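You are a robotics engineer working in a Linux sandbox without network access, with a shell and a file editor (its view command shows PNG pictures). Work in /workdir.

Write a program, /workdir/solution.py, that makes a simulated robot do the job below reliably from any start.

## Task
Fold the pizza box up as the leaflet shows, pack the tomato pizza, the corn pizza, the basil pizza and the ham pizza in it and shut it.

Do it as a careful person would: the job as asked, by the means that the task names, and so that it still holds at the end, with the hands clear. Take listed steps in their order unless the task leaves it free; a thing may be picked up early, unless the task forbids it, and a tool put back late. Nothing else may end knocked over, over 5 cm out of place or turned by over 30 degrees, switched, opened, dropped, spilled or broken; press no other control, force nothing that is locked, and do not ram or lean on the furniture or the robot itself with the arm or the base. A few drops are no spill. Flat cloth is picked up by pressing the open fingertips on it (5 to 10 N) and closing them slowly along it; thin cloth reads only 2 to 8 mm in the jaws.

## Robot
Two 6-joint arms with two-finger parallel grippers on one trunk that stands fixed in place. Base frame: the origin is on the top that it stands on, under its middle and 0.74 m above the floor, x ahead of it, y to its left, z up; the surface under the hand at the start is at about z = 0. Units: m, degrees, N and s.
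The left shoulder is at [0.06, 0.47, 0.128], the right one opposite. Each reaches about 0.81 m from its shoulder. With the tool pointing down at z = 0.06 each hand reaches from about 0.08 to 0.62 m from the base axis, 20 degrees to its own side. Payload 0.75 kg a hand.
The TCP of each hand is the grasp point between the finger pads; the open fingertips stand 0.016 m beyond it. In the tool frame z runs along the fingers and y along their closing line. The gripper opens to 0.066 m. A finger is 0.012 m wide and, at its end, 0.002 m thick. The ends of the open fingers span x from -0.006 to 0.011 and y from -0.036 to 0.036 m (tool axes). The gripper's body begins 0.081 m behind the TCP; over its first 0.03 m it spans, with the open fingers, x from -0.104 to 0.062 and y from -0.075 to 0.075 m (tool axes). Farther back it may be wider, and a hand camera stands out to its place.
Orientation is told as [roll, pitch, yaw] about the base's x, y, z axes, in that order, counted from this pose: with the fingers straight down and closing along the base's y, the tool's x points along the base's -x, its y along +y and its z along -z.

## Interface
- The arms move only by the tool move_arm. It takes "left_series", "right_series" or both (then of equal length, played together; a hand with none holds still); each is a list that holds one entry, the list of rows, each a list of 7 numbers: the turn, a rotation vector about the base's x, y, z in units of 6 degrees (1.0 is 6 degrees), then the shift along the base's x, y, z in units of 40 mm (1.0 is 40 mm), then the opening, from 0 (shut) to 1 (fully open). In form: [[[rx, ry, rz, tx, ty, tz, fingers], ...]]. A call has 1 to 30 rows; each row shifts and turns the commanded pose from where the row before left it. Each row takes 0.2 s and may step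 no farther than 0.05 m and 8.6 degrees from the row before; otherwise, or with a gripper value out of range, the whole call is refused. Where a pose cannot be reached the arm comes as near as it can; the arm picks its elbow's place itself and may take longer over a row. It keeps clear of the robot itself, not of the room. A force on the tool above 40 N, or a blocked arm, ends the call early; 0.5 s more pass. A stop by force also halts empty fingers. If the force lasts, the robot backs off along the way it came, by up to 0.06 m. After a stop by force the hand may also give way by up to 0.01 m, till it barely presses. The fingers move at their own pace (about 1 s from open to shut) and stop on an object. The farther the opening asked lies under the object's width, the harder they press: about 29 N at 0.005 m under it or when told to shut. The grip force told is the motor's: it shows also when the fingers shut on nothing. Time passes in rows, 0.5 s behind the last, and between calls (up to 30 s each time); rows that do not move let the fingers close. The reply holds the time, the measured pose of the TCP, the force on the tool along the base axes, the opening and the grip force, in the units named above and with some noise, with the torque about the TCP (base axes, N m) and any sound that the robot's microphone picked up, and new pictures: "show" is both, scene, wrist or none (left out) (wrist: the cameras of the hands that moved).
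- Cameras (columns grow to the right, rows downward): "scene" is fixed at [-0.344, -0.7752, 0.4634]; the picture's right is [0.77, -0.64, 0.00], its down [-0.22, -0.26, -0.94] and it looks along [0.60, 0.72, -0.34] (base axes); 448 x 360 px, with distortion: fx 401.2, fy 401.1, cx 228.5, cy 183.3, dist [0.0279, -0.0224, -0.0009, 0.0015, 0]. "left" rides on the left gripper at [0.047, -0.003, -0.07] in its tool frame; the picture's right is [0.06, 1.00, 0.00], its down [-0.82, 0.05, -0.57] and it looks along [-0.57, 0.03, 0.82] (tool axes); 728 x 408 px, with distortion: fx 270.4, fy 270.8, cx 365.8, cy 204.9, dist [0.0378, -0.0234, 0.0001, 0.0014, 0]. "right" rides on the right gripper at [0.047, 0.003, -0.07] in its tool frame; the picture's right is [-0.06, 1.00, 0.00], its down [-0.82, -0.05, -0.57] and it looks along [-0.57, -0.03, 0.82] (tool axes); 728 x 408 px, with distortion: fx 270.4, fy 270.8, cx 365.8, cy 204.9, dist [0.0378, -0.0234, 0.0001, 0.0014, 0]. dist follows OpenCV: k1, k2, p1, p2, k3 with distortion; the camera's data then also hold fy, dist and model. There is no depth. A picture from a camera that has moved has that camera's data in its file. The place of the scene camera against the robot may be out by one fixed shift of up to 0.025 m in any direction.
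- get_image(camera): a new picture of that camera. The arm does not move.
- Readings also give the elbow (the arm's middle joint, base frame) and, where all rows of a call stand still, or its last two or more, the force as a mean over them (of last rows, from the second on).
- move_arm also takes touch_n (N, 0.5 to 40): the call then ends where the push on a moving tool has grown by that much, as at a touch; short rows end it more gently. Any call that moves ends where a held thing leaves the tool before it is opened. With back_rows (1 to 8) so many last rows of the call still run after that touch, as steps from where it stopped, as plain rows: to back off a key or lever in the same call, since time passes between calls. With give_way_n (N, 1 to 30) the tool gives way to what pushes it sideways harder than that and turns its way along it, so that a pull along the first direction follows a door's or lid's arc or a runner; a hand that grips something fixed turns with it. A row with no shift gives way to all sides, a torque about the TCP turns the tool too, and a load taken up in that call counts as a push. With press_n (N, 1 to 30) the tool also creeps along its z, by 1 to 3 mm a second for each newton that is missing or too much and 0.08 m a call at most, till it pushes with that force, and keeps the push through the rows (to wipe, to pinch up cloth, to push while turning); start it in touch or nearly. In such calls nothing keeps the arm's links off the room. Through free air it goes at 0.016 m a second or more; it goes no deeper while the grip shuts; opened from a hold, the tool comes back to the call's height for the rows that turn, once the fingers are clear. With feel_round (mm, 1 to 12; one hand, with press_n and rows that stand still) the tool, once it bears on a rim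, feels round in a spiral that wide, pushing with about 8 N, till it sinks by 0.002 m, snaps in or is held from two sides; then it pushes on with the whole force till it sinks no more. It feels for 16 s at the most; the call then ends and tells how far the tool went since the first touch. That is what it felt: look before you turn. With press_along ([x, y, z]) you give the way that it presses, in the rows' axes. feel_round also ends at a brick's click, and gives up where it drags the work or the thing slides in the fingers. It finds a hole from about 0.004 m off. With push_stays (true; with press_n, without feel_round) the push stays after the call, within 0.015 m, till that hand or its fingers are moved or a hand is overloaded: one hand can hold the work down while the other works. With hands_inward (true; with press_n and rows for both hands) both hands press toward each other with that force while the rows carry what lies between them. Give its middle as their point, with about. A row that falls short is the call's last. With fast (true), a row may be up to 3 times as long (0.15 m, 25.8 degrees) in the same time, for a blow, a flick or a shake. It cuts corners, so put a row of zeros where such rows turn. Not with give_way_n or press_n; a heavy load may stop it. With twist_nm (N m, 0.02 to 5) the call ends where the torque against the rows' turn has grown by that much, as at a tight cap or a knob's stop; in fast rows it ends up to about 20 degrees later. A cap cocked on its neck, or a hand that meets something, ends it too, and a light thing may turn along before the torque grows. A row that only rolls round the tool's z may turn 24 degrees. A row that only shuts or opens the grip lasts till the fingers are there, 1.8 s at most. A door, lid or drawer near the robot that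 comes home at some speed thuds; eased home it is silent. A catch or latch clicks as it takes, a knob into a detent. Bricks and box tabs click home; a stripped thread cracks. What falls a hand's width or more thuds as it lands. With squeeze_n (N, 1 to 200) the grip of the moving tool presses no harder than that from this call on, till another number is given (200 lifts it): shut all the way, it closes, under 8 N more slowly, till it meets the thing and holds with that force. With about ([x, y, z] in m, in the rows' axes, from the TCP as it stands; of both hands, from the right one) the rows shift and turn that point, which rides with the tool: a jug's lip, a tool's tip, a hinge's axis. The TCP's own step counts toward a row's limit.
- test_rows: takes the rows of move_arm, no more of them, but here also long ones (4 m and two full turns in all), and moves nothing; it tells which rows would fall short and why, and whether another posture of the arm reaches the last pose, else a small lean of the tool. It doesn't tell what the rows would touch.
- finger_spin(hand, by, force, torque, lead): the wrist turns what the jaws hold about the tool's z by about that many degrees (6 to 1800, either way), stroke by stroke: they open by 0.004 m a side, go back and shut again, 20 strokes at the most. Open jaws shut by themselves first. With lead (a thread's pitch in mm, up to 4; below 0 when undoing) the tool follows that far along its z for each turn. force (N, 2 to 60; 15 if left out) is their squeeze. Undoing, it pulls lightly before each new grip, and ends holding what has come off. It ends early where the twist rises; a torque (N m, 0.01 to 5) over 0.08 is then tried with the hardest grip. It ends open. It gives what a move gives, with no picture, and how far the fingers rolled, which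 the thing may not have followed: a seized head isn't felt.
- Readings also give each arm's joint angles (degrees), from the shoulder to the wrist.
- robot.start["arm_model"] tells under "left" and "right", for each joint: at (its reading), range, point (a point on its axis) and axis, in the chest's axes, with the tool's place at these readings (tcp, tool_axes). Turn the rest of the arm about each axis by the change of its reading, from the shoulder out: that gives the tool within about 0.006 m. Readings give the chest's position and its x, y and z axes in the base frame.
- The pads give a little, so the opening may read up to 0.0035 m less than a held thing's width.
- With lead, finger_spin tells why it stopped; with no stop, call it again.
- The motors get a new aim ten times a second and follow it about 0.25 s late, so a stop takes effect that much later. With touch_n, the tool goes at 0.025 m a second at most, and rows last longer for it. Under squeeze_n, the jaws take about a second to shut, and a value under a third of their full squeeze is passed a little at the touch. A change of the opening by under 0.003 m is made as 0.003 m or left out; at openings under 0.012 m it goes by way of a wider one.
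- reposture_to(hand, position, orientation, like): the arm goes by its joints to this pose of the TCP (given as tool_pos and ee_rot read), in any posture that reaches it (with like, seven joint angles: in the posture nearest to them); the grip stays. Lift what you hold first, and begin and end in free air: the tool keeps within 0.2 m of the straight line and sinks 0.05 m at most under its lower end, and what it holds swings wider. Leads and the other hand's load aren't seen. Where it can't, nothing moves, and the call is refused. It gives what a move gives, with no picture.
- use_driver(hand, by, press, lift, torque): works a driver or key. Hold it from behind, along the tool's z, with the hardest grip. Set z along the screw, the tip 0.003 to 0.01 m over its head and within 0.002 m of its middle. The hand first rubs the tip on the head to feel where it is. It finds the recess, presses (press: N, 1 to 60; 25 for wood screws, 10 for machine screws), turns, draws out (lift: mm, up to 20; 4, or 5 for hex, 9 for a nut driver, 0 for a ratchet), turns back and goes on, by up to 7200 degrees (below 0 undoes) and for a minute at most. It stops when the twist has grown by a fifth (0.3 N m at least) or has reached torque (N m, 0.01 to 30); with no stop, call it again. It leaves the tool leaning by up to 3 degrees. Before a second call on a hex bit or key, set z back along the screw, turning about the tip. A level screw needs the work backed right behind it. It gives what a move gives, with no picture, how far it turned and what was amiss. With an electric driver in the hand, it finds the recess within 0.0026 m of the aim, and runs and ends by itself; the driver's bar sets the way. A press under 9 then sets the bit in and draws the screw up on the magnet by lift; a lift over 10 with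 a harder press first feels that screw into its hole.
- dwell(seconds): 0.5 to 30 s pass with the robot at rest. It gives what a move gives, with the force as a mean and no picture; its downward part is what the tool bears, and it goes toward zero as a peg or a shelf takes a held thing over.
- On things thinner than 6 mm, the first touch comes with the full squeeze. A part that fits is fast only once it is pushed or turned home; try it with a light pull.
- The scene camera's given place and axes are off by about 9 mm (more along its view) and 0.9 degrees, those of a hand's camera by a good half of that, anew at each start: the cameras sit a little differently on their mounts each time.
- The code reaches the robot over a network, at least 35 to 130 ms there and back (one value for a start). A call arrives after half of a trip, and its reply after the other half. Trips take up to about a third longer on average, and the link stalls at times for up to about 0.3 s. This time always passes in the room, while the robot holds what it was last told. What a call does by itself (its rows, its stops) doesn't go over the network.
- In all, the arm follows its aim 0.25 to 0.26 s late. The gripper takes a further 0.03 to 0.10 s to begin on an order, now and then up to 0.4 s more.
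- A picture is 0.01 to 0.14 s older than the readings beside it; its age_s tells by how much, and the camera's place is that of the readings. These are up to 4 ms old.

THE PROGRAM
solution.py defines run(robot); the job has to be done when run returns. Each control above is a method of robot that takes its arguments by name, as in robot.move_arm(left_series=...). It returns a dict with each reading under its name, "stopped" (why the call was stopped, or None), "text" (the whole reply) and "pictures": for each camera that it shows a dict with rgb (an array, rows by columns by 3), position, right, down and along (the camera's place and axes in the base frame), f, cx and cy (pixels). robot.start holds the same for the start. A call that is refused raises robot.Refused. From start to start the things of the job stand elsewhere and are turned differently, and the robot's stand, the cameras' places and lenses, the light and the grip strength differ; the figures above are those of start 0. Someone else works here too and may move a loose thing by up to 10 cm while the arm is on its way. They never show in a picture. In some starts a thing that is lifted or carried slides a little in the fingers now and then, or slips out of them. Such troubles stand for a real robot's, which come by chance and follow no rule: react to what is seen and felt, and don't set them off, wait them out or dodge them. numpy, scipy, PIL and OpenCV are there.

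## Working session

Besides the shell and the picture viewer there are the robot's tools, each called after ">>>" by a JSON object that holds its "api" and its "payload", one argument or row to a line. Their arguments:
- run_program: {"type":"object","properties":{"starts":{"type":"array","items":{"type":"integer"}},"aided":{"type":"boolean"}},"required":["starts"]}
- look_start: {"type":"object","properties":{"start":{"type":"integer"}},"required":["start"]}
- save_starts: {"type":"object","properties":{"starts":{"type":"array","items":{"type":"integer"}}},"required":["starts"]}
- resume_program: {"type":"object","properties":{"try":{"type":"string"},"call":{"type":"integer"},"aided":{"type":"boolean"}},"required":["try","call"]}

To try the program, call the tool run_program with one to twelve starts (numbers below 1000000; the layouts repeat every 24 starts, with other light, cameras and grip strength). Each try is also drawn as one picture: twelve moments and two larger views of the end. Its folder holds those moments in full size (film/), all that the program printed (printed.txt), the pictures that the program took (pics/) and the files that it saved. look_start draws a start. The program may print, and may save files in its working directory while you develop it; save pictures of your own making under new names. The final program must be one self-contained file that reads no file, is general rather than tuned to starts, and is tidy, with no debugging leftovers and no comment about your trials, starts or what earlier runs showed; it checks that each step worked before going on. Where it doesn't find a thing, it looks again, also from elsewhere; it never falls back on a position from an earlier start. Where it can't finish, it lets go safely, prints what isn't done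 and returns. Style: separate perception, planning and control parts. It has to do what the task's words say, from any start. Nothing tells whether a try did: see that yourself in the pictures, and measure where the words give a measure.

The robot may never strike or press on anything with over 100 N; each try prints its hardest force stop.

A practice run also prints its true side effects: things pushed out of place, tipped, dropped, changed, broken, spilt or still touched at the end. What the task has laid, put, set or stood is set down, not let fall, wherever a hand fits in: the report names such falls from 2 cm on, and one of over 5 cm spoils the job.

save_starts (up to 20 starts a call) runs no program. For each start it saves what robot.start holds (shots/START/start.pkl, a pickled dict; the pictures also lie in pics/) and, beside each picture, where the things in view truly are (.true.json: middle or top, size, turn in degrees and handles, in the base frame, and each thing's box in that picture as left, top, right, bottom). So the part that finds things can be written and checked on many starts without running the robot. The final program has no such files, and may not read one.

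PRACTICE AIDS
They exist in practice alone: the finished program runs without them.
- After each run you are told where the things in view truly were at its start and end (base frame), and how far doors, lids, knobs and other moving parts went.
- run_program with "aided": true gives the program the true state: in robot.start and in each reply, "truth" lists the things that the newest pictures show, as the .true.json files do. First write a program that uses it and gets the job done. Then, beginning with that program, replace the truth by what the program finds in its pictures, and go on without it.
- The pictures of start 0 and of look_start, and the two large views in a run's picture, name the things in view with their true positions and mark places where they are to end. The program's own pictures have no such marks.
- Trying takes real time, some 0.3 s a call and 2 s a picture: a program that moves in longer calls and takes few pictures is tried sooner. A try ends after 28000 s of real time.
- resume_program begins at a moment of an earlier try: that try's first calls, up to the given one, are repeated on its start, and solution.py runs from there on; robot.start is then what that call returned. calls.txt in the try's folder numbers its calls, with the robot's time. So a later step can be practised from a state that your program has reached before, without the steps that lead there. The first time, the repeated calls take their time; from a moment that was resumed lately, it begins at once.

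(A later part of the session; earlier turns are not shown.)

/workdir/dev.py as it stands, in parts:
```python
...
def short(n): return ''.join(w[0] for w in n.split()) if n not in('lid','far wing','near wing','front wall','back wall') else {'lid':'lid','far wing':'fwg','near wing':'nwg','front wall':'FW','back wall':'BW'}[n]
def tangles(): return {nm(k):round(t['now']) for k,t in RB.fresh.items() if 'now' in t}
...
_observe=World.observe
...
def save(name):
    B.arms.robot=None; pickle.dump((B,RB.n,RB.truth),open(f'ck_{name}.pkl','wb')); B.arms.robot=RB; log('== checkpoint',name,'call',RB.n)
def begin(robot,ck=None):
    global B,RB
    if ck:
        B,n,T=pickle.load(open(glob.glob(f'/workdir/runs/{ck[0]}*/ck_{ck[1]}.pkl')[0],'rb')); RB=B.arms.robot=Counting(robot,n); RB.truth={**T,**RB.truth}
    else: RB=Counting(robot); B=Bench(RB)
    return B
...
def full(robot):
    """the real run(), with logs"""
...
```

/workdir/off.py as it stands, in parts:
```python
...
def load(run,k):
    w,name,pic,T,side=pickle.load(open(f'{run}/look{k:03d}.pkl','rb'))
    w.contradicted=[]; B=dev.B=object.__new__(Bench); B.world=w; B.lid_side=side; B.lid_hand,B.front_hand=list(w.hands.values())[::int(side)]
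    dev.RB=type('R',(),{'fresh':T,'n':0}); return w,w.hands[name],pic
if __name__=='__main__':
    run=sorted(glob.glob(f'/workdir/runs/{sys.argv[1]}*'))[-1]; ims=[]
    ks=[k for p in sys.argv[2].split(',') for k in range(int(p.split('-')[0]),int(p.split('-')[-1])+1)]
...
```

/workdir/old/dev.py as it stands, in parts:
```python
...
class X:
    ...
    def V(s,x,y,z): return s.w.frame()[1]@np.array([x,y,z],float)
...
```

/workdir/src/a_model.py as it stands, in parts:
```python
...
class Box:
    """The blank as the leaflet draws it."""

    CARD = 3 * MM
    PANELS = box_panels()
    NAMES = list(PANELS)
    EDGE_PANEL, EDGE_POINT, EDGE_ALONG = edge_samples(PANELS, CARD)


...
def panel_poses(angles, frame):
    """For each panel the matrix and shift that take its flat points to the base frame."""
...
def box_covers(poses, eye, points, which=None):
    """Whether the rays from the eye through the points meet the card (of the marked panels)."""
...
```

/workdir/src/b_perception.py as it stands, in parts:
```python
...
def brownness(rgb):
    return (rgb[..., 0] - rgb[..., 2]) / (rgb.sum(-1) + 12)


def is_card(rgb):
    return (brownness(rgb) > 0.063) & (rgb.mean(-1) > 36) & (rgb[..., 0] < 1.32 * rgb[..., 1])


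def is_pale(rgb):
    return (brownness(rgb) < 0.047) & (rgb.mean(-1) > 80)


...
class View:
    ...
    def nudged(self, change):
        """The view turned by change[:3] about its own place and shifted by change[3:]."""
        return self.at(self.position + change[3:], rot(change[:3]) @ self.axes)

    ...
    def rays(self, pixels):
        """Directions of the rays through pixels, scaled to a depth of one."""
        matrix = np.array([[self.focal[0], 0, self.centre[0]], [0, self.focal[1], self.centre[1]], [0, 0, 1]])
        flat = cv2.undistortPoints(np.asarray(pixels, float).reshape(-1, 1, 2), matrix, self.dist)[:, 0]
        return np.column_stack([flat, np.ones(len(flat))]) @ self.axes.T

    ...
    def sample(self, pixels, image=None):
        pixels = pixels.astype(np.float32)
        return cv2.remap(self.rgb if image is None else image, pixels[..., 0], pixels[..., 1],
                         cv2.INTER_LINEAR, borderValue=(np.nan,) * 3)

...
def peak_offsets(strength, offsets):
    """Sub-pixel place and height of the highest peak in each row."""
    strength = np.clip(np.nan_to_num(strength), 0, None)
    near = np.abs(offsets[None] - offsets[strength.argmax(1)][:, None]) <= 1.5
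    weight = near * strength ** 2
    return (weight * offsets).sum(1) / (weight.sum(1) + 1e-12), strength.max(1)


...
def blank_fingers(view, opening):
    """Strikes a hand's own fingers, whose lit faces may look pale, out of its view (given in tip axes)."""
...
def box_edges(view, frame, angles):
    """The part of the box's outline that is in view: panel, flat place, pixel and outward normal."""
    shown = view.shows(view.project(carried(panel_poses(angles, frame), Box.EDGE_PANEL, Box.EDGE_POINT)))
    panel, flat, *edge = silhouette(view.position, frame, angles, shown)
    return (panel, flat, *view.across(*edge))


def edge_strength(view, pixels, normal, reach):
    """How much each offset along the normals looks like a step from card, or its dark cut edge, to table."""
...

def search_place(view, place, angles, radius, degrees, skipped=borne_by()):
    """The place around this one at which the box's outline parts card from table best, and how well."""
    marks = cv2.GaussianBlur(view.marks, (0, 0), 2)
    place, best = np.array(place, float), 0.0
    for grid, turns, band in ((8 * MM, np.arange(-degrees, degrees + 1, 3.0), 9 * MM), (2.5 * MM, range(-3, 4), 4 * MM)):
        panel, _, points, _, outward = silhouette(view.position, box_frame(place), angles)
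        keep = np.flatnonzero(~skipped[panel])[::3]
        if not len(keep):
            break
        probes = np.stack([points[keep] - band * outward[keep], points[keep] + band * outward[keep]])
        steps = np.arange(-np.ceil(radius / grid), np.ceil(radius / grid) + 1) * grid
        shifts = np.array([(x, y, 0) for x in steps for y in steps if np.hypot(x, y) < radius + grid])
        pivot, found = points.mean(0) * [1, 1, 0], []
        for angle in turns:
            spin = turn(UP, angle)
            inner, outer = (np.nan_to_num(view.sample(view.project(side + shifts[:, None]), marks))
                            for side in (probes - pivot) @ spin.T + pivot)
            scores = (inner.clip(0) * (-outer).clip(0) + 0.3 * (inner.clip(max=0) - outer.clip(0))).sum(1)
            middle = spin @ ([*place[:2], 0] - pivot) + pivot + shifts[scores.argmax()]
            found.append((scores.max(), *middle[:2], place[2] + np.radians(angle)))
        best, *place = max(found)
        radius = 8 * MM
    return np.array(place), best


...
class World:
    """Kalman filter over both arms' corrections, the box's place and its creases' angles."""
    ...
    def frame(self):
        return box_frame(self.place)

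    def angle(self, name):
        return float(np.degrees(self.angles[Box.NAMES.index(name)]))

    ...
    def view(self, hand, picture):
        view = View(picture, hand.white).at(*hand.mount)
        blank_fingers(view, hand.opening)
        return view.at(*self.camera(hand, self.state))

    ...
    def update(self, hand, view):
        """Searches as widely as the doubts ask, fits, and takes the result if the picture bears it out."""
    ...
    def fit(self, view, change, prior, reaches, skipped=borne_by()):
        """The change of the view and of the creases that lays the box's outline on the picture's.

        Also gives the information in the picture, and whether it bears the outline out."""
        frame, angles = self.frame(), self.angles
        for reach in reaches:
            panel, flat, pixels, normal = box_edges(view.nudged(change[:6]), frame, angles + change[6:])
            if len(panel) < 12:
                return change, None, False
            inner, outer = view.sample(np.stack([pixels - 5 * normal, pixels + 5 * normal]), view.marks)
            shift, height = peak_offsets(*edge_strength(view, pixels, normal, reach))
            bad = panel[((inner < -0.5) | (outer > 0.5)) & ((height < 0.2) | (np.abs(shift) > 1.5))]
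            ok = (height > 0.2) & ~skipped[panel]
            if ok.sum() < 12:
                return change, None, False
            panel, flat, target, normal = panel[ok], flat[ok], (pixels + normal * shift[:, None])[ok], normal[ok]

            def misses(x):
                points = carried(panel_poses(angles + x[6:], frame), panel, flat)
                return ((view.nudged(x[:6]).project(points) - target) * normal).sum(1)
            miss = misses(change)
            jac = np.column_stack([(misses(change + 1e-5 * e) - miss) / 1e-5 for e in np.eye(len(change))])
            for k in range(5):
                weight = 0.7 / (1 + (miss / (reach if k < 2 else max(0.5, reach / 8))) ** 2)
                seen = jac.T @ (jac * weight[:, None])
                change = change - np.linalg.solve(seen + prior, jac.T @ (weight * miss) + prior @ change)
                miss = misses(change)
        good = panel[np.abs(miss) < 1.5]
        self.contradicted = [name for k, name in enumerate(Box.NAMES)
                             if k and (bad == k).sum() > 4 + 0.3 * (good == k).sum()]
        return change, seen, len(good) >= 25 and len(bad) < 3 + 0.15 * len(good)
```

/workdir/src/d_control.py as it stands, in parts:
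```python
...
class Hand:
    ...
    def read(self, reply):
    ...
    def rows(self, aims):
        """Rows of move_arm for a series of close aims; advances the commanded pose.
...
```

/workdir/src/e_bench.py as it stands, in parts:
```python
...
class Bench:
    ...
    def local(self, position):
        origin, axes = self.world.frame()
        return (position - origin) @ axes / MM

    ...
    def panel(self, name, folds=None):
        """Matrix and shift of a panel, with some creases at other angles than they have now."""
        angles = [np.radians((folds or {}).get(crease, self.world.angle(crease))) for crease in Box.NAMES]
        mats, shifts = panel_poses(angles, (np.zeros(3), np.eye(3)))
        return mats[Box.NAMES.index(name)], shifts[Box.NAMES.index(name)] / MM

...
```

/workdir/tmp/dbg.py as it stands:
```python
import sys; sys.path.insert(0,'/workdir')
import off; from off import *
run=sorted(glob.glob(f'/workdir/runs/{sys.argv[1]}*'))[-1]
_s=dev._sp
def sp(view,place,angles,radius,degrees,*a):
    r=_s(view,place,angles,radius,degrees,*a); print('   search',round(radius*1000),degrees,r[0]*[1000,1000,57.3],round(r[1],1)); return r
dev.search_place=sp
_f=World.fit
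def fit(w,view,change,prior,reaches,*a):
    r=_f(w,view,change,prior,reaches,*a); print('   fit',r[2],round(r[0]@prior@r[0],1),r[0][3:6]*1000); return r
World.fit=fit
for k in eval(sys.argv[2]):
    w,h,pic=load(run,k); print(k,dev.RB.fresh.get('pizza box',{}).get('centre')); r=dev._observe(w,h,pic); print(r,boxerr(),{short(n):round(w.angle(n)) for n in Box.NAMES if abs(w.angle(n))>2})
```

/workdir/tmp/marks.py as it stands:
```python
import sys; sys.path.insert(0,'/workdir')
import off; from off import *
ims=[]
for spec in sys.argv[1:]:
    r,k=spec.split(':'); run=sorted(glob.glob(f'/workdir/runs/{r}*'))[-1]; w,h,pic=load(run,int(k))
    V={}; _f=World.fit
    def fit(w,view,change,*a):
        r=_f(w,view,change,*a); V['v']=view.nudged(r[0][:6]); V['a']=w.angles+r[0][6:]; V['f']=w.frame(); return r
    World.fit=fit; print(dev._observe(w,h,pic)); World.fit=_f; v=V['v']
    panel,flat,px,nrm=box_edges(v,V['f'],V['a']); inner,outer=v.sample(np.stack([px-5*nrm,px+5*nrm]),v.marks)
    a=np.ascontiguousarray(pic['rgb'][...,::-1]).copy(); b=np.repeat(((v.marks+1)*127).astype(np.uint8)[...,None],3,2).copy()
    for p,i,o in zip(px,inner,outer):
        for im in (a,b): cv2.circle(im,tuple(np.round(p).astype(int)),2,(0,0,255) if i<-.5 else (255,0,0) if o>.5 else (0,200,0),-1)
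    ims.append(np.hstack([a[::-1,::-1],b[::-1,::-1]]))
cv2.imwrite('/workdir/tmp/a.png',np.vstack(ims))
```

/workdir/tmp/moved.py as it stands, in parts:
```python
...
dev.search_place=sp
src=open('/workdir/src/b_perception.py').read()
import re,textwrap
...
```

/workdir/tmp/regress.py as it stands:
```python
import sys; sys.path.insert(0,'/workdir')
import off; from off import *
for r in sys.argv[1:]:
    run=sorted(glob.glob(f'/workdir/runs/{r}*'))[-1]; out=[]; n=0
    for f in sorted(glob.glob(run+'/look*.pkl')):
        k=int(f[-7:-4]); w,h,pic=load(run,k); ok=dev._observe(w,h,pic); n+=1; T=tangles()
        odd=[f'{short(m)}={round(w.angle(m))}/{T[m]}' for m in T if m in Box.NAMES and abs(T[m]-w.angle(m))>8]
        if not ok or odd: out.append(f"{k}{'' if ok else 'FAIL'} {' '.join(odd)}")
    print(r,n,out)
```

```bash
cd /workdir; grep -E 'look (19|2[0-5]) ' runs/097_start23/log.txt | cut -c1-150; grep -E 'look (29|3[0-6]|5[0-9]) ' runs/097_start1/log.txt | cut -c1-150; python3 tmp/marks.py 097_start23:21 097_start23:23 097_start1:33 097_start1:57
```

```text
 look 19 c154 L  [ 198 -112] 0 err [ 0 -2  0] 1 nw=54 fw=88 fbe=-11 
 look 20 c156 L  [ 198 -112] 0 err [ 0 -2  0] 1 nw=54 fw=88 fbe=-11 
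 look 21 c174 L FAIL [ 198 -112] 0 err [ 2 -3  0] -0 nw=93/86 nfe=-10/-12 nbe=-10/-12 fw=88 fbe=-11 
 look 22 c176 L  [ 200 -110] 0 err [ 0 -1  0] -0 nw=86 nbe=-12 fw=88 fbe=-11 
 look 23 c178 L FAIL [ 200 -110] 0 err [ 0 -1  0] -0 nw=86 nfe=-12 nbe=-12 fw=88 fbe=-11 
 look 24 c180 L  [ 200 -110] 0 err [ 0 -1  0] -0 nw=86 nfe=-12 nbe=-11 fw=88 ffe=-11 fbe=-11 
 look 25 c182 L FAIL [ 200 -110] 0 err [ 0 -1  0] -0 nw=86 nfe=-12 nbe=-11 fw=88 fbe=-11 
 look 29 c260 L  [ 198 -123] -2 err [ 4 -2  0] 1 iw=49 nw=88/86 nfe=90/87 nbe=8/-38 fw=85/89 ffe=90/88 
 look 30 c275 L FAIL [ 198 -123] -2 err [ 4 -2  0] 1 iw=87/81 nw=88/86 nfe=90/87 nbe=8/-38 fw=85/89 ffe=90/88 fbe=-14 
 look 31 c277 L  [ 196 -122] -3 err [ 6 -1  0] 0 nw=88/86 nfe=89/87 nbe=9/-38 fw=87/89 ffe=89 fbe=-14 
 look 32 c279 L  [ 197 -122] -3 err [ 5 -1  0] 0 iw=83/81 nw=88/86 nfe=89/87 nbe=9/-38 fw=87/89 ffe=89 fbe=-14 
 look 33 c281 L FAIL [ 197 -122] -3 err [ 5 -1  0] 0 nw=88/86 nfe=89/87 nbe=9/-38 fw=87/89 ffe=89 fbe=-14 
 look 34 c283 L  [ 197 -122] -3 err [ 5 -1  0] 0 nw=87 nfe=89/87 nbe=9/-38 fw=87/89 ffe=88 fbe=-14 
 look 35 c285 L FAIL [ 197 -122] -3 err [ 5 -1  0] 0 nw=87 nfe=89/87 nbe=9/-38 fw=87/89 ffe=88 fbe=-14 
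 look 36 c287 L  [ 197 -122] -3 err [ 5 -1  0] 0 nw=87 nfe=89/87 nbe=9/-38 fw=88 ffe=88 fbe=-14 
 look 50 c390 F  [194 -28] 0 err [ 2 -3  0] 0 FW=89 wt=91 iw=88 nw=89 nfe=84/90 nbe=9/-38 fw=90 ffe=88/90 fbe=-14 
 look 51 c394 L  [194 -28] 0 err [ 2 -2  0] 0 FW=89 wt=91 iw=88 nw=89 nfe=84/90 fw=90 ffe=88/90 fbe=-13 
 look 52 c402 L  [194 -28] 0 err [ 3 -2  0] 0 FW=89 wt=91 iw=88/90 nw=89 nfe=84/90 nbe=17/-38 fw=88 ffe=87/90 fbe=90 
 look 53 c410 L  [195 -28] 0 err [ 2 -2  0] 0 FW=89 wt=91 iw=88/90 nw=88 nfe=84/90 nbe=18/-38 fw=88 ffe=87/90 fbe=90 
 look 54 c418 L  [195 -28] 0 err [ 2 -2  0] 0 FW=89 wt=91 iw=88/90 nw=88 nfe=84/90 nbe=27/-38 fw=88 ffe=87/90 fbe=90 
 look 55 c430 L  [195 -29] 0 err [ 2 -3  0] 0 wt=92/89 iw=88/90 nw=90 nfe=84/90 nbe=26/-38 fw=88 fbe=90 
 look 56 c432 F  [194 -29] 0 err [ 3 -3  0] -0 FW=89 wt=92/89 iw=88/90 nw=90 nfe=85/90 nbe=26/-38 fw=89 ffe=87/90 fbe=90 
 look 57 c436 L FAIL [194 -29] 0 err [ 3 -3  0] -0 FW=89 wt=92/89 iw=88/90 nw=90 nfe=85/90 nbe=26/-38 fw=89 ffe=87/90 fbe=90 
 look 58 c438 L  [194 -29] 0 err [ 3 -3  0] -0 FW=89 wt=92/89 iw=88/90 nw=90 nfe=85/90 nbe=26/-38 fw=89 ffe=87/90 fbe=91 
 look 59 c440 L FAIL [194 -29] 0 err [ 3 -3  0] -0 FW=89 wt=92/89 iw=88/90 nw=90 nfe=85/90 nbe=26/-38 fw=89 ffe=87/90 fbe=91 
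False
False
TrueTraceback (most recent call last):
  File "/workdir/tmp/marks.py", line 5, in <module>
    r,k=spec.split(':'); run=sorted(glob.glob(f'/workdir/runs/{r}*'))[-1]; w,h,pic=load(run,int(k))
                                                                                   ~~~~^^^^^^^^^^^^
  File "/workdir/off.py", line 5, in load
    w,name,pic,T,side=pickle.load(open(f'{run}/look{k:03d}.pkl','rb'))
                                  ~~~~^^^^^^^^^^^^^^^^^^^^^^^^^^^^^^^
FileNotFoundError: [Errno 2] No such file or directory: '/workdir/runs/097_start19/look057.pkl'
```

View /workdir/tmp/a.png

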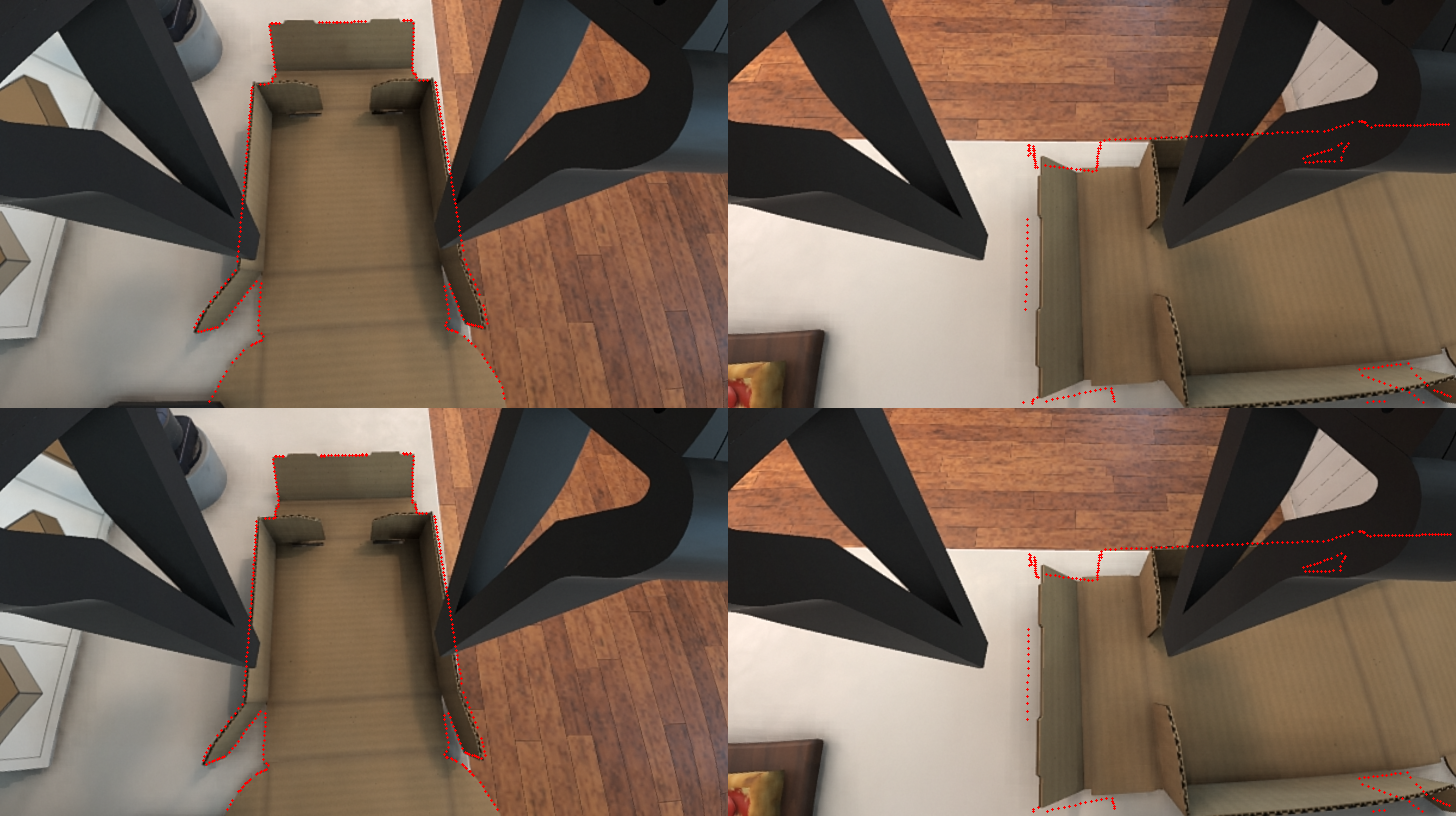

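```bash
cd /workdir; sed -i "s#glob.glob(f'/workdir/runs/{r}\*')#glob.glob(f'/workdir/runs/{r}')#" tmp/marks.py tmp/regress.py; sed -i "s#{sys.argv\[1\]}\*'#{sys.argv[1]}'#" off.py tmp/dbg.py; sed -i "s#runs/{ck\[0\]}\*/ck_#runs/{ck[0]}/ck_#" dev.py; python3 tmp/marks.py 097_start23:21 097_start23:23 097_start1:19 097_start1:20;  grep -E 'look (1[89]|2[01]) ' runs/097_start1/log.txt | cut -c1-150
```

```text
False
False
True
True
 look 18 c169 L  [ 204 -114] -1 err [ 2 -3  0] -0 nw=80 nfe=-2 fw=89 fbe=-14 
 look 19 c186 L  [ 205 -113] -1 err [ 2 -3  0] -0 nw=92/94 nfe=-37/-39 nbe=9/-39 fw=89 fbe=-14 
 look 20 c188 L  [ 205 -113] -1 err [ 2 -3  0] -0 nw=92/94 nbe=9/-39 fw=89 ffe=-12 fbe=-14 
 look 21 c194 L  [ 194 -114] 0 err [ 2 -3  0] -0 nw=92 nbe=9/-39 fw=89 ffe=-12 fbe=-14 
```

View /workdir/tmp/a.png

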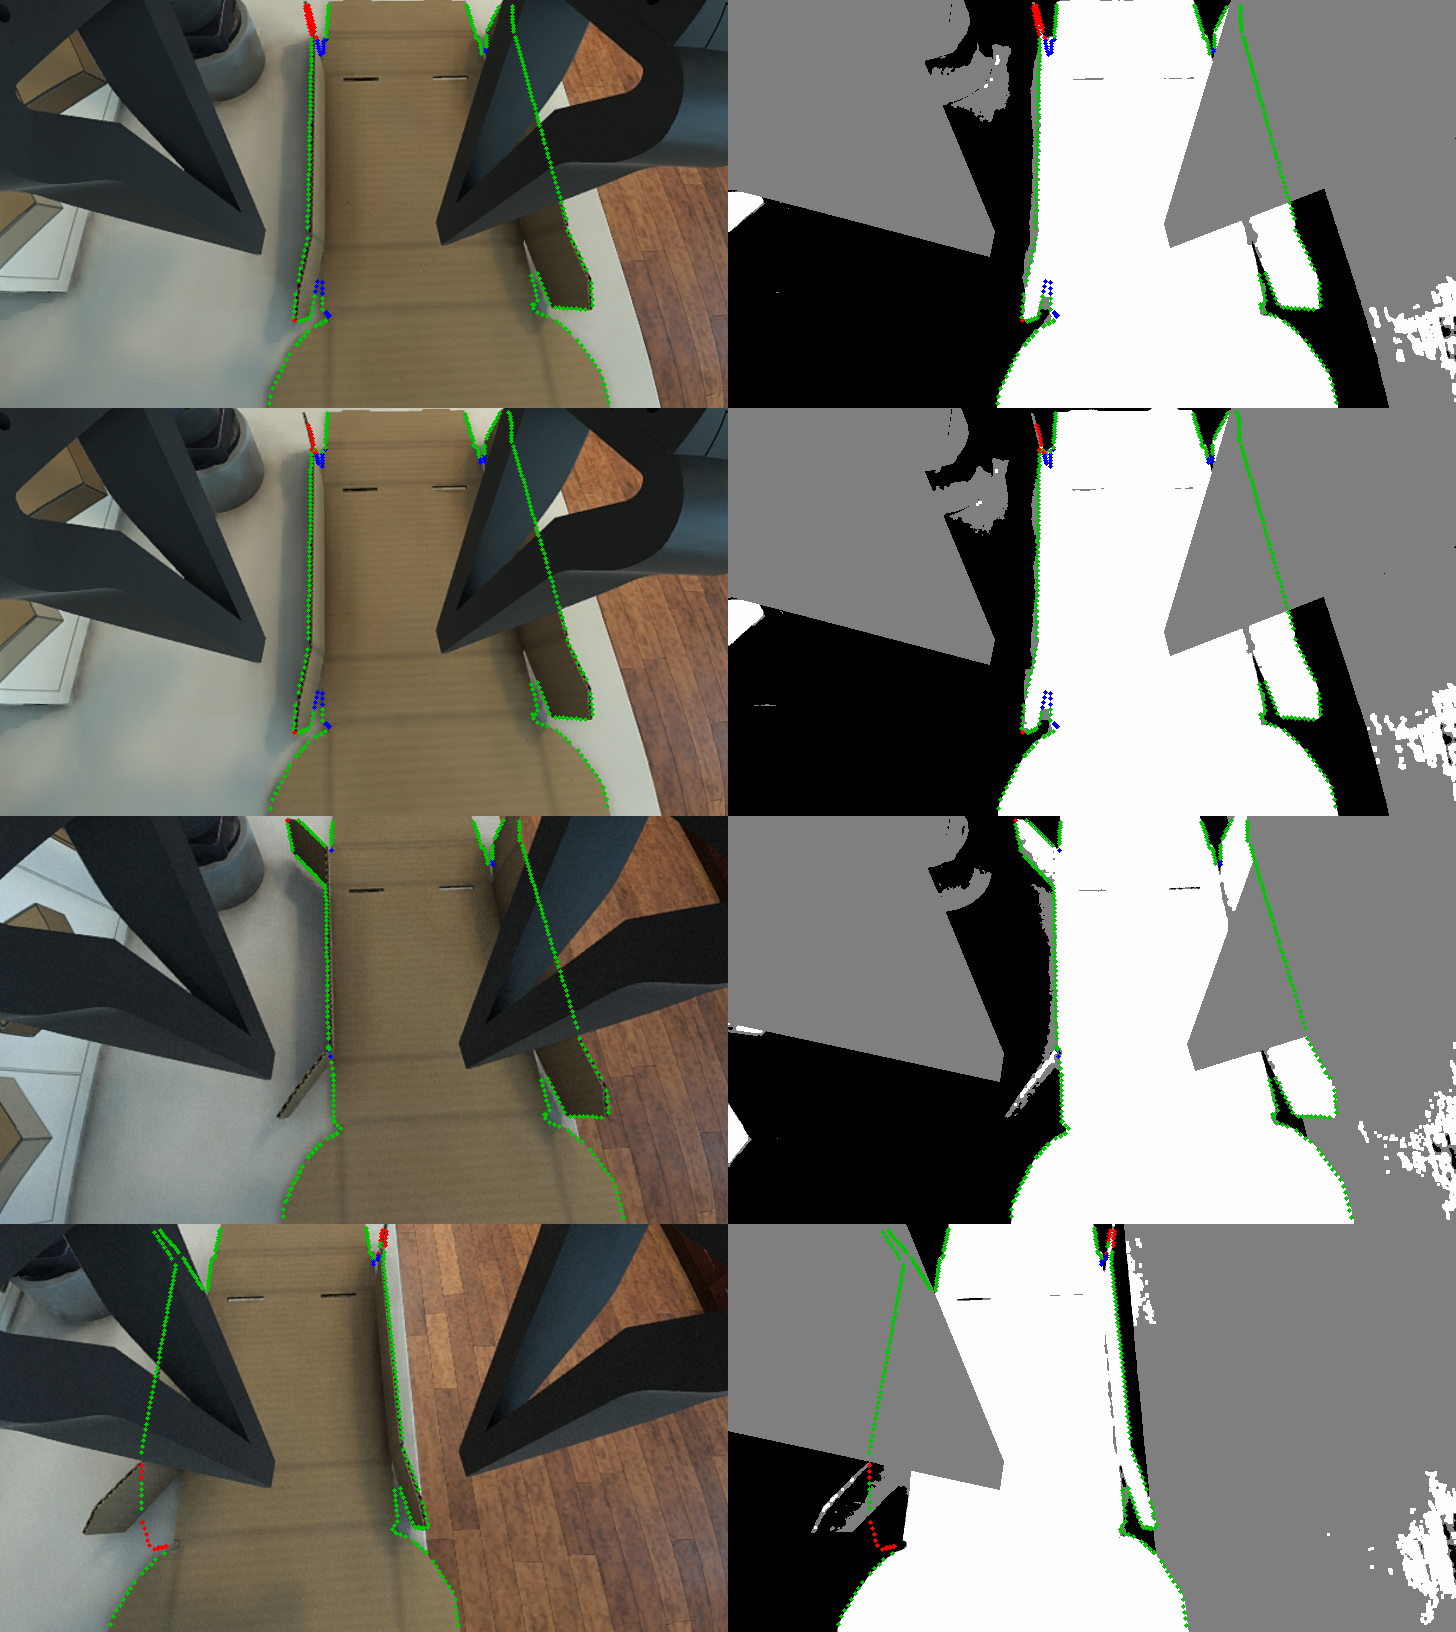

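```bash
cd /workdir; cat > tmp/colours.py <<'E'
import sys; sys.path.insert(0,'/workdir')
import off; from off import *
rng=np.random.default_rng(0); rows=[]
runs=[r for p in sys.argv[2:] for r in sorted(glob.glob(f'/workdir/runs/{p}*'))]
for ri,run in enumerate(runs):
    TT={}
    for f in sorted(glob.glob(run+'/look*.pkl')):
        k=int(f[-7:-4]); w,h,pic=load(run,k); T=tangles(); TT.update(T)
        if k<8 or k>70 or k%2: continue
        if not dev._observe(w,h,pic): continue
        ang=np.radians([T.get(n,w.angle(n)) for n in Box.NAMES]); v=w.view(h,pic); keep=np.ones(v.marks.shape,np.float32)
        vv=v.at(*h.mount); vv.marks=keep; blank_fingers(vv,h.opening); keep=cv2.erode(keep,np.ones((11,11)))
        px=np.column_stack([rng.uniform(5,722,2500),rng.uniform(5,402,2500)]); px=px[keep[px[:,1].astype(int),px[:,0].astype(int)]>0]
        poses=panel_poses(ang,w.frame()); cov=lambda p,wh=None: box_covers(poses,v.position,v.position+v.rays(p),wh)
        offs=[(0,0),(6,0),(-6,0),(0,6),(0,-6)]
        c=np.array([cov(px+o) for o in offs]); up=np.array([abs(m[2,2])<.8 for m in poses[0]]); s=np.array([cov(px+o,up) for o in offs]).all(0)
        r=v.rays(px); hit=v.position+r*(-v.position[2]/r[:,2:]); loc=dev.B.local(hit)
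        table=~c.any(0)&(r[:,2]<0)&(hit[:,0]<.295)&(hit[:,0]>.06)&(loc[:,1]>-140)&(loc[:,1]<380)&(np.hypot(hit[:,0],hit[:,1])>.1)
        rgb=v.sample(px[None])[0]; lab=np.where(s,2,np.where(c.all(0),1,np.where(table,0,-1)))
        rows.append(np.column_stack([rgb,lab,np.full(len(px),int(run.split('start')[1])),np.full(len(px),k)])[lab>=0])
np.save(sys.argv[1],np.vstack(rows))
E
(OMP_NUM_THREADS=1 python3 tmp/colours.py tmp/c1.npy 097 & OMP_NUM_THREADS=1 python3 tmp/colours.py tmp/c2.npy 096 095_start32 095_start41; wait)
cat > tmp/colplot.py <<'E'
import numpy as np,cv2
D=np.vstack([np.load('/workdir/tmp/c1.npy'),np.load('/workdir/tmp/c2.npy')]); ims=[]
for s in np.unique(D[:,4]):
    d=D[D[:,4]==s]; lum=d[:,:3].mean(1); br=(d[:,0]-d[:,2])/(d[:,:3].sum(1)+12); im=np.zeros((300,360,3))
    for lab,ch in ((0,0),(1,1),(2,2)):
        m=d[:,3]==lab; H=np.histogram2d(br[m],lum[m],bins=(100,120),range=((-.12,.28),(0,240)))[0]; im[...,ch]=cv2.resize(np.log1p(H*3e4/m.sum())[::-1]*60,(360,300),interpolation=0)
    im=im.clip(0,255).astype(np.uint8)
    for b in (0,.047,.063): y=int((.28-b)*750); cv2.line(im,(0,y),(360,y),(120,120,120))
    for l in (36,80,170): cv2.line(im,(int(l*1.5),0),(int(l*1.5),300),(120,120,120))
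    cv2.putText(im,str(int(s)),(5,20),0,.6,(255,255,255)); ims.append(im)
while len(ims)%4: ims.append(ims[0]*0)
cv2.imwrite('/workdir/tmp/a.png',np.vstack([np.hstack(ims[i:i+4]) for i in range(0,len(ims),4)]))
E
python3 tmp/colplot.py
```

```text
(no output)
```

View /workdir/tmp/a.png

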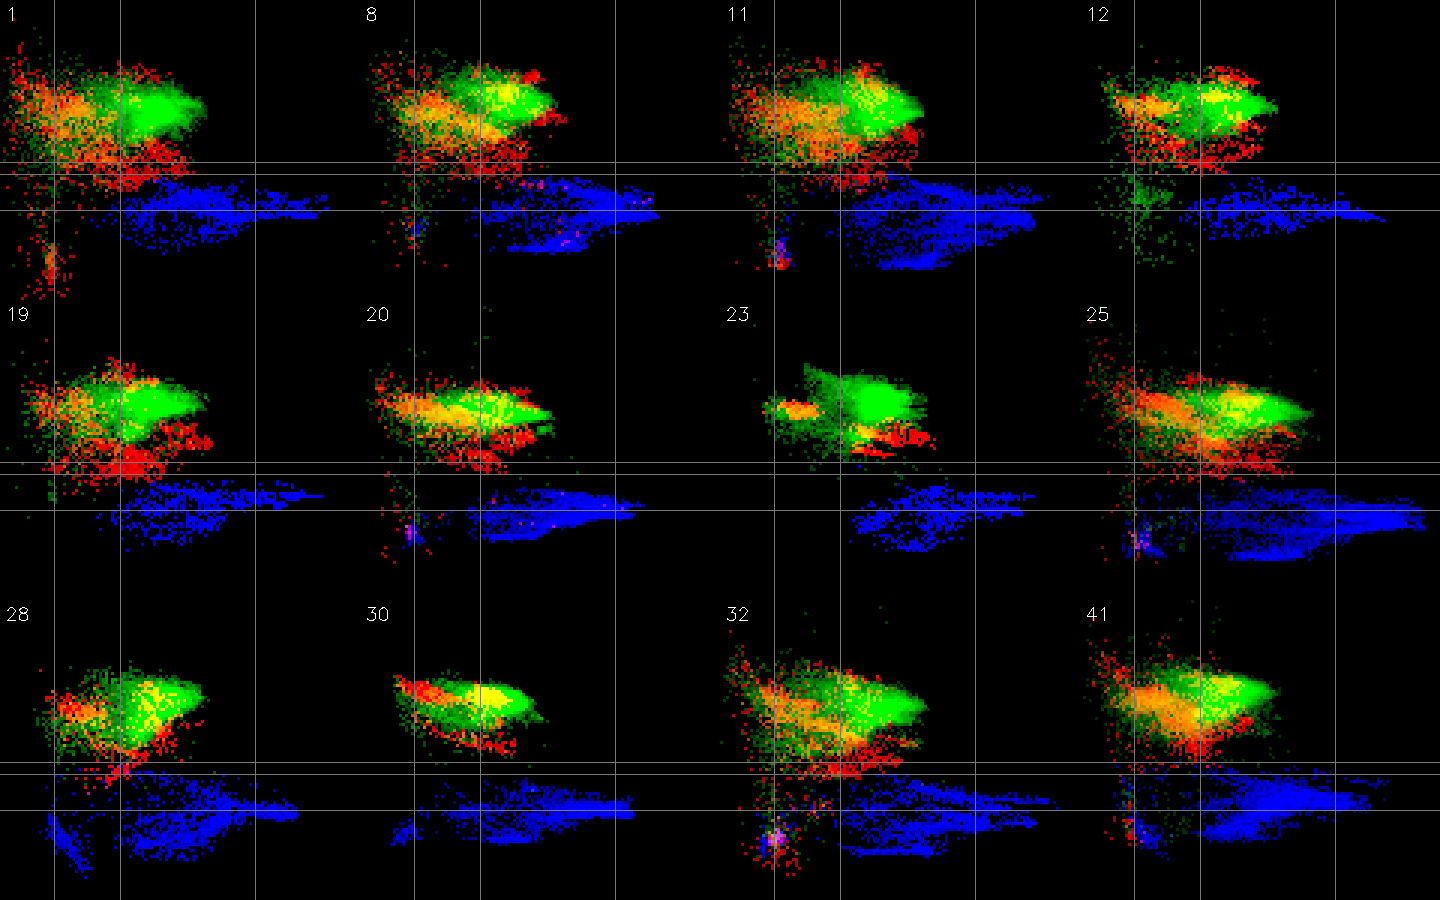

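```bash
cd /workdir; grep -n "is_card\|is_pale\|brownness" src/*.py | grep -v "^src/b_"; python3 - <<'E'
p='src/b_perception.py'; s=open(p).read()
s=s.replace('''def is_card(rgb):
    return (brownness(rgb) > 0.063) & (rgb.mean(-1) > 36) & (rgb[..., 0] < 1.32 * rgb[..., 1])


def is_pale(rgb):
    return (brownness(rgb) < 0.047) & (rgb.mean(-1) > 80)
''','''def tint(rgb):
    """How much browner than the table a colour is; in shade both card and table look greyer."""
    return brownness(rgb) - np.interp(rgb.mean(-1), [95, 130], [0.036, 0.055])


def is_card(rgb):
    return (tint(rgb) > 0.008) & (rgb.mean(-1) > 36) & (rgb[..., 0] < 1.32 * rgb[..., 1])


def is_pale(rgb):
    return (tint(rgb) < -0.008) & (rgb.mean(-1) > 80)
''')
s=s.replace('''            inner, outer = view.sample(np.stack([pixels - 5 * normal, pixels + 5 * normal]), view.marks)
            shift, height = peak_offsets(*edge_strength(view, pixels, normal, reach))
            bad = panel[((inner < -0.5) | (outer > 0.5)) & ((height < 0.2) | (np.abs(shift) > 1.5))]
''','''            shift, height = peak_offsets(*edge_strength(view, pixels, normal, reach))
            unmatched = [column[(height < 0.2) | (np.abs(shift) > 1.5)] for column in (panel, pixels, normal)]
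''')
s=s.replace('''        good = panel[np.abs(miss) < 1.5]
''','''        good = panel[np.abs(miss) < 1.5]
        bad = belied(view.nudged(change[:6]), panel_poses(angles + change[6:], frame), *unmatched)
''')
s=s.replace('''def search_place(''','''def belied(view, poses, panel, pixels, normal):
    """The panels of those outline samples beside which card shows in place of table, or the reverse.

    The ears are too slim to go by."""
    if not len(panel):
        return panel
    probes = np.vstack([pixels - 5 * normal, pixels + 5 * normal])
    covered = box_covers(poses, view.position, view.position + view.rays(probes))
    wrong = (view.sample(probes[None], view.marks)[0] * np.where(covered, 1, -1) < -0.5).reshape(2, -1).any(0)
    return panel[wrong & ~Box.EARS[panel]]


def search_place(''')
open(p,'w').write(s)
p='src/a_model.py'; s=open(p).read()
s=s.replace('''    NAMES = list(PANELS)
''','''    NAMES = list(PANELS)
    EARS = np.char.endswith(NAMES, " ear")
''')
open(p,'w').write(s)
E
grep -n '"ear" in' src/*.py
(OMP_NUM_THREADS=1 python3 tmp/regress.py 097_start{1,8,11,12} 095_start32 > tmp/m1.txt 2>&1 & OMP_NUM_THREADS=1 python3 tmp/regress.py 097_start{19,20,23,25} 095_start41 096_start30 > tmp/m2.txt 2>&1; wait); cat tmp/m1.txt tmp/m2.txt | cut -c1-900
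```

```text
src/b_perception.py:225:    trials = trials[(np.abs(trials - believed) <= 3.5 * doubt) & (trials > np.radians(-60 if "ear" in name else -3))]
src/f_fold.py:144:            if Box.PANELS[ear][0] == name and "ear" in ear:
097_start1 81 ['16 nw=15/25', '20 nbe=9/-39', '21 nbe=9/-39', '22 nbe=9/-39', '23 nbe=8/-39', '24FAIL nbe=8/-39', '25 nbe=8/-39', '26 nbe=8/-39', '29 nbe=8/-38', '30 nbe=8/-38', '31 nbe=9/-38', '32 nbe=9/-38', '33 nbe=9/-38', '34 nbe=9/-38', '35 nbe=9/-38', '36 nbe=9/-38', '37 nbe=9/-38', '38 nbe=9/-38', '39 nbe=9/-38', '40 nbe=9/-38', '41 nbe=9/-38', '42 nbe=9/-38', '43 nbe=9/-38', '44 nbe=9/-38', '45 nbe=9/-38', '46 nbe=9/-38 iw=82/72', '47 nbe=9/-38', '48 nbe=9/-38', '49 nbe=10/-38', '50 nbe=9/-38', '52 nbe=11/-38', '56 nbe=26/-38', '57 nbe=26/-38', '58 nbe=26/-38', '59 nbe=26/-38', '60 nbe=33/-38', '61 nbe=39/-38', '62 nbe=39/-38', '63 nbe=39/-38', '69 nbe=26/-38', '70 nbe=26/-38', '71 nbe=26/-38', '72 nbe=26/-38', '73 nbe=33/-38', '74 nbe=41/-38', '75 nbe=41/-38', '76 nbe=41/-38', '80 nbe=17/-38']
097_start8 77 ['30FAIL ', '35 iw=88/67 wt=91/28', '36 iw=78/67', '37FAIL iw=78/67', '38 iw=84/67', '39 iw=86/67', '40 iw=87/67', '41 wt=91/79 iw=88/100', '42 wt=91/79 iw=88/100', '43 wt=91/79 iw=88/100', '44 wt=91/79 iw=88/100', '45 wt=91/79 iw=88/100', '46 wt=91/79 iw=88/100', '47 wt=91/79 iw=88/100', '48 wt=92/79 iw=88/100', '49 iw=88/100 wt=91/79', '50 iw=88/100 wt=91/79', '51 iw=88/100 wt=91/79', '52 wt=91/79', '53 wt=91/79', '54 wt=91/79', '58 wt=91/79', '59 wt=91/79', '62 nwg=5/16', '65 wt=91/78 iw=88/101', '66 iw=88/101 wt=91/78', '67 iw=88/101 wt=92/78', '68 iw=88/101 wt=92/78', '70 wt=92/78 iw=88/101', '73 wt=92/78 iw=88/101', '76 wt=92/78 iw=88/101', '79 wt=92/78 iw=88/101', '81 wt=92/78 iw=88/101', '82 wt=92/78 iw=88/101', '83 wt=92/78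 iw=88/101', '84 wt=92/78 iw=88/101']
097_start11 79 ['21 nbe=7/-37', '22 nbe=7/-37', '23 nbe=7/-37', '24 nbe=7/-37', '25 nbe=7/-37', '26 nbe=7/-37', '30FAIL nbe=7/-37', '31 nbe=7/-37', '32 nbe=7/-37', '33 nbe=7/-37', '34 nbe=7/-37', '35 nbe=7/-37', '36 nbe=7/-37', '37 nbe=7/-37', '38 nbe=7/-37 iw=85/76', '39 nbe=7/-37', '40 nbe=7/-37', '41 nbe=8/-37', '42 nbe=8/-37', '43 nbe=8/-37', '44 nbe=9/-37', '56 fwg=-8/7', '63 nwg=15/27', '85FAIL ']
097_start12 73 ['31 iw=85/74', '32FAIL iw=88/78 wt=91/0 FW=88/49', '33 iw=88/78 wt=91/0', '34 iw=88/78 wt=91/0', '35 iw=88/78 wt=91/0 FW=41/49', '36 iw=88/78 wt=91/0 FW=41/49', '37 iw=88/78 FW=41/49 wt=91/0', '38 iw=88/78 wt=91/0', '39 iw=88/78 wt=91/0', '40 iw=88/78 wt=90/0', '41 iw=88/78 wt=90/0', '42 iw=88/78 wt=90/0', '43 iw=88/78 wt=90/0', '44FAIL iw=88/78', '45FAIL iw=88/78', '46FAIL iw=88/78', '47 iw=88/78', '48 iw=88/78 wt=90/0', '49 iw=88/78 wt=90/0', '50 iw=88/78 wt=90/0', '51 iw=88/78 wt=90/0', '52 iw=88/78 wt=90/0', '53 iw=88/78', '54 iw=88/78 wt=90/0', '55 iw=88/78', '56 iw=88/78 wt=90/0', '57 iw=88/78', '58 iw=88/78 wt=90/0', '59 iw=88/78', '60 iw=88/78', '61 iw=88/78 wt=90/0', '62 iw=88/78 wt=90/0', '63 iw=88/78 wt=90/0', '64 iw=88/78 wt=90/0', '65 iw=88/78 wt=90/0', '66 iw=88/78 FW=41/49', '67 iw=88/78 wt=90/0', '68 iw=88/78 FW=41/49', '69 iw=88/78 wt=90/0', '70 FW=41/49 
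095_start32 72 ['78FAIL ']
097_start19 50 ['8 nw=24/40', '36FAIL wt=91/2 FW=88/50', '37 wt=91/2', '38FAIL wt=91/2 FW=42/50', '39 wt=91/2 FW=41/50', '40 iw=-11/81 wt=90/2', '43 iw=62/81 wt=24/2', '46 nfe=34/90', '47 nfe=35/90', '48 nfe=35/90', '49 nfe=35/90']
097_start20 70 ['0FAIL ', '34 iw=88/76', '43 lf=13/23', '48 fwg=-3/8', '55 nwg=-3/23']
097_start23 57 []
097_start25 69 ['35 iw=86/74', '48 fwg=-4/8', '54 nwg=3/15']
095_start41 72 ['8 nbe=9/0 nfe=-10/-1', '9 nfe=-13/-1', '11 nfe=14/1', '12 nw=1/26', '20 fbe=12/0', '32 iw=30/22', '35FAIL ', '39FAIL ', '57 nwg=10/19', '75FAIL ']
096_start30 46 ['16FAIL ', '20FAIL nbe=-10/-28 nfe=-10/-28', '42 nwg=7/31', '43 nwg=49/57']
```

```bash
cd /workdir; cat > tmp/marks.py <<'E'
import sys; sys.path.insert(0,'/workdir')
import off; from off import *
ims=[]; _b=dev.belied; _f=World.fit; _s=dev._sp
def sp(view,place,angles,radius,degrees,*a):
    r=_s(view,place,angles,radius,degrees,*a); print(f' search{radius*1000:.0f}:{r[1]:.0f}',end=''); return r
dev.search_place=sp
for spec in sys.argv[1:]:
    r,k=spec.split(':'); w,h,pic=load(f'/workdir/runs/{r}',int(k)); V={}; print(spec,end='')
    def bel(view,poses,panel,px,nrm):
        r=_b(view,poses,panel,px,nrm); V['n']=len(r); V['bad']=[p for i,p in enumerate(px) if len(_b(view,poses,panel[i:i+1],px[i:i+1],nrm[i:i+1]))]; return r
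    dev.belied=bel
    def fit(w,view,change,prior,reaches,*a):
        V['n']=-1; V['bad']=[]; r=_f(w,view,change,prior,reaches,*a)
        if len(reaches)==5:
            print(f" [{r[2]} bad {V['n']} chi {r[0]@prior@r[0]:.0f}]",end=''); V.setdefault('first',(view.nudged(r[0][:6]),w.angles+r[0][6:],w.frame(),V['bad']))
        return r
    World.fit=fit; print(' ->',dev._observe(w,h,pic),' '.join(f"{short(n)}={round(w.angle(n))}/{t}" for n,t in tangles().items() if n in Box.NAMES and abs(t-w.angle(n))>4)); World.fit=_f
    v,ang,fr,bad=V['first']; px=box_edges(v,fr,ang)[2]
    a=np.ascontiguousarray(pic['rgb'][...,::-1]).copy(); a[v.marks>0]=a[v.marks>0]*.8+[0,30,50]; a[v.marks<0]=a[v.marks<0]*.8+[50,20,0]
    for p in px: cv2.circle(a,tuple(np.round(p).astype(int)),1,(0,255,0),-1)
    for p in bad: cv2.circle(a,tuple(np.round(p).astype(int)),2,(0,0,255),-1)
    a=a[::-1,::-1].copy(); cv2.putText(a,spec,(5,20),0,.6,(0,255,255),2); ims.append(a)
while len(ims)%2: ims.append(ims[0]*0)
cv2.imwrite('/workdir/tmp/a.png',np.vstack([np.hstack(ims[i:i+2]) for i in range(0,len(ims),2)]))
E
python3 tmp/marks.py 097_start1:24 097_start8:30 095_start41:35 096_start30:16 097_start11:30 097_start19:8 097_start19:46 097_start12:31
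```

```text
097_start1:24 [False bad 14 chi 2] search32:18 [False bad 14 chi 2] search130:18 [False bad 14 chi 2] -> False nbe=8/-39
097_start8:30 search25:10 [False bad 18 chi 1] search37:10 [False bad 18 chi 1] search130:10 [False bad 22 chi 0] -> False iw=87/82
095_start41:35 [False bad 14 chi 1] search27:16 [False bad 14 chi 1] search130:16 [False bad 14 chi 1] -> False 
096_start30:16 search25:29 [False bad 47 chi 1] search37:29 [False bad 35 chi 1] search130:29 [False bad 47 chi 1] -> False nw=15/10
097_start11:30 search25:8 [False bad 22 chi 18] search37:8 [False bad 21 chi 9] search130:8 -> False iw=77/84 nbe=7/-37
097_start19:8 search26:14 [True bad 7 chi 3] -> True nw=24/40
097_start19:46 search21:48 [True bad 10 chi 2] -> True nfe=34/90
097_start12:31 [True bad 0 chi 1] -> True iw=85/74
```

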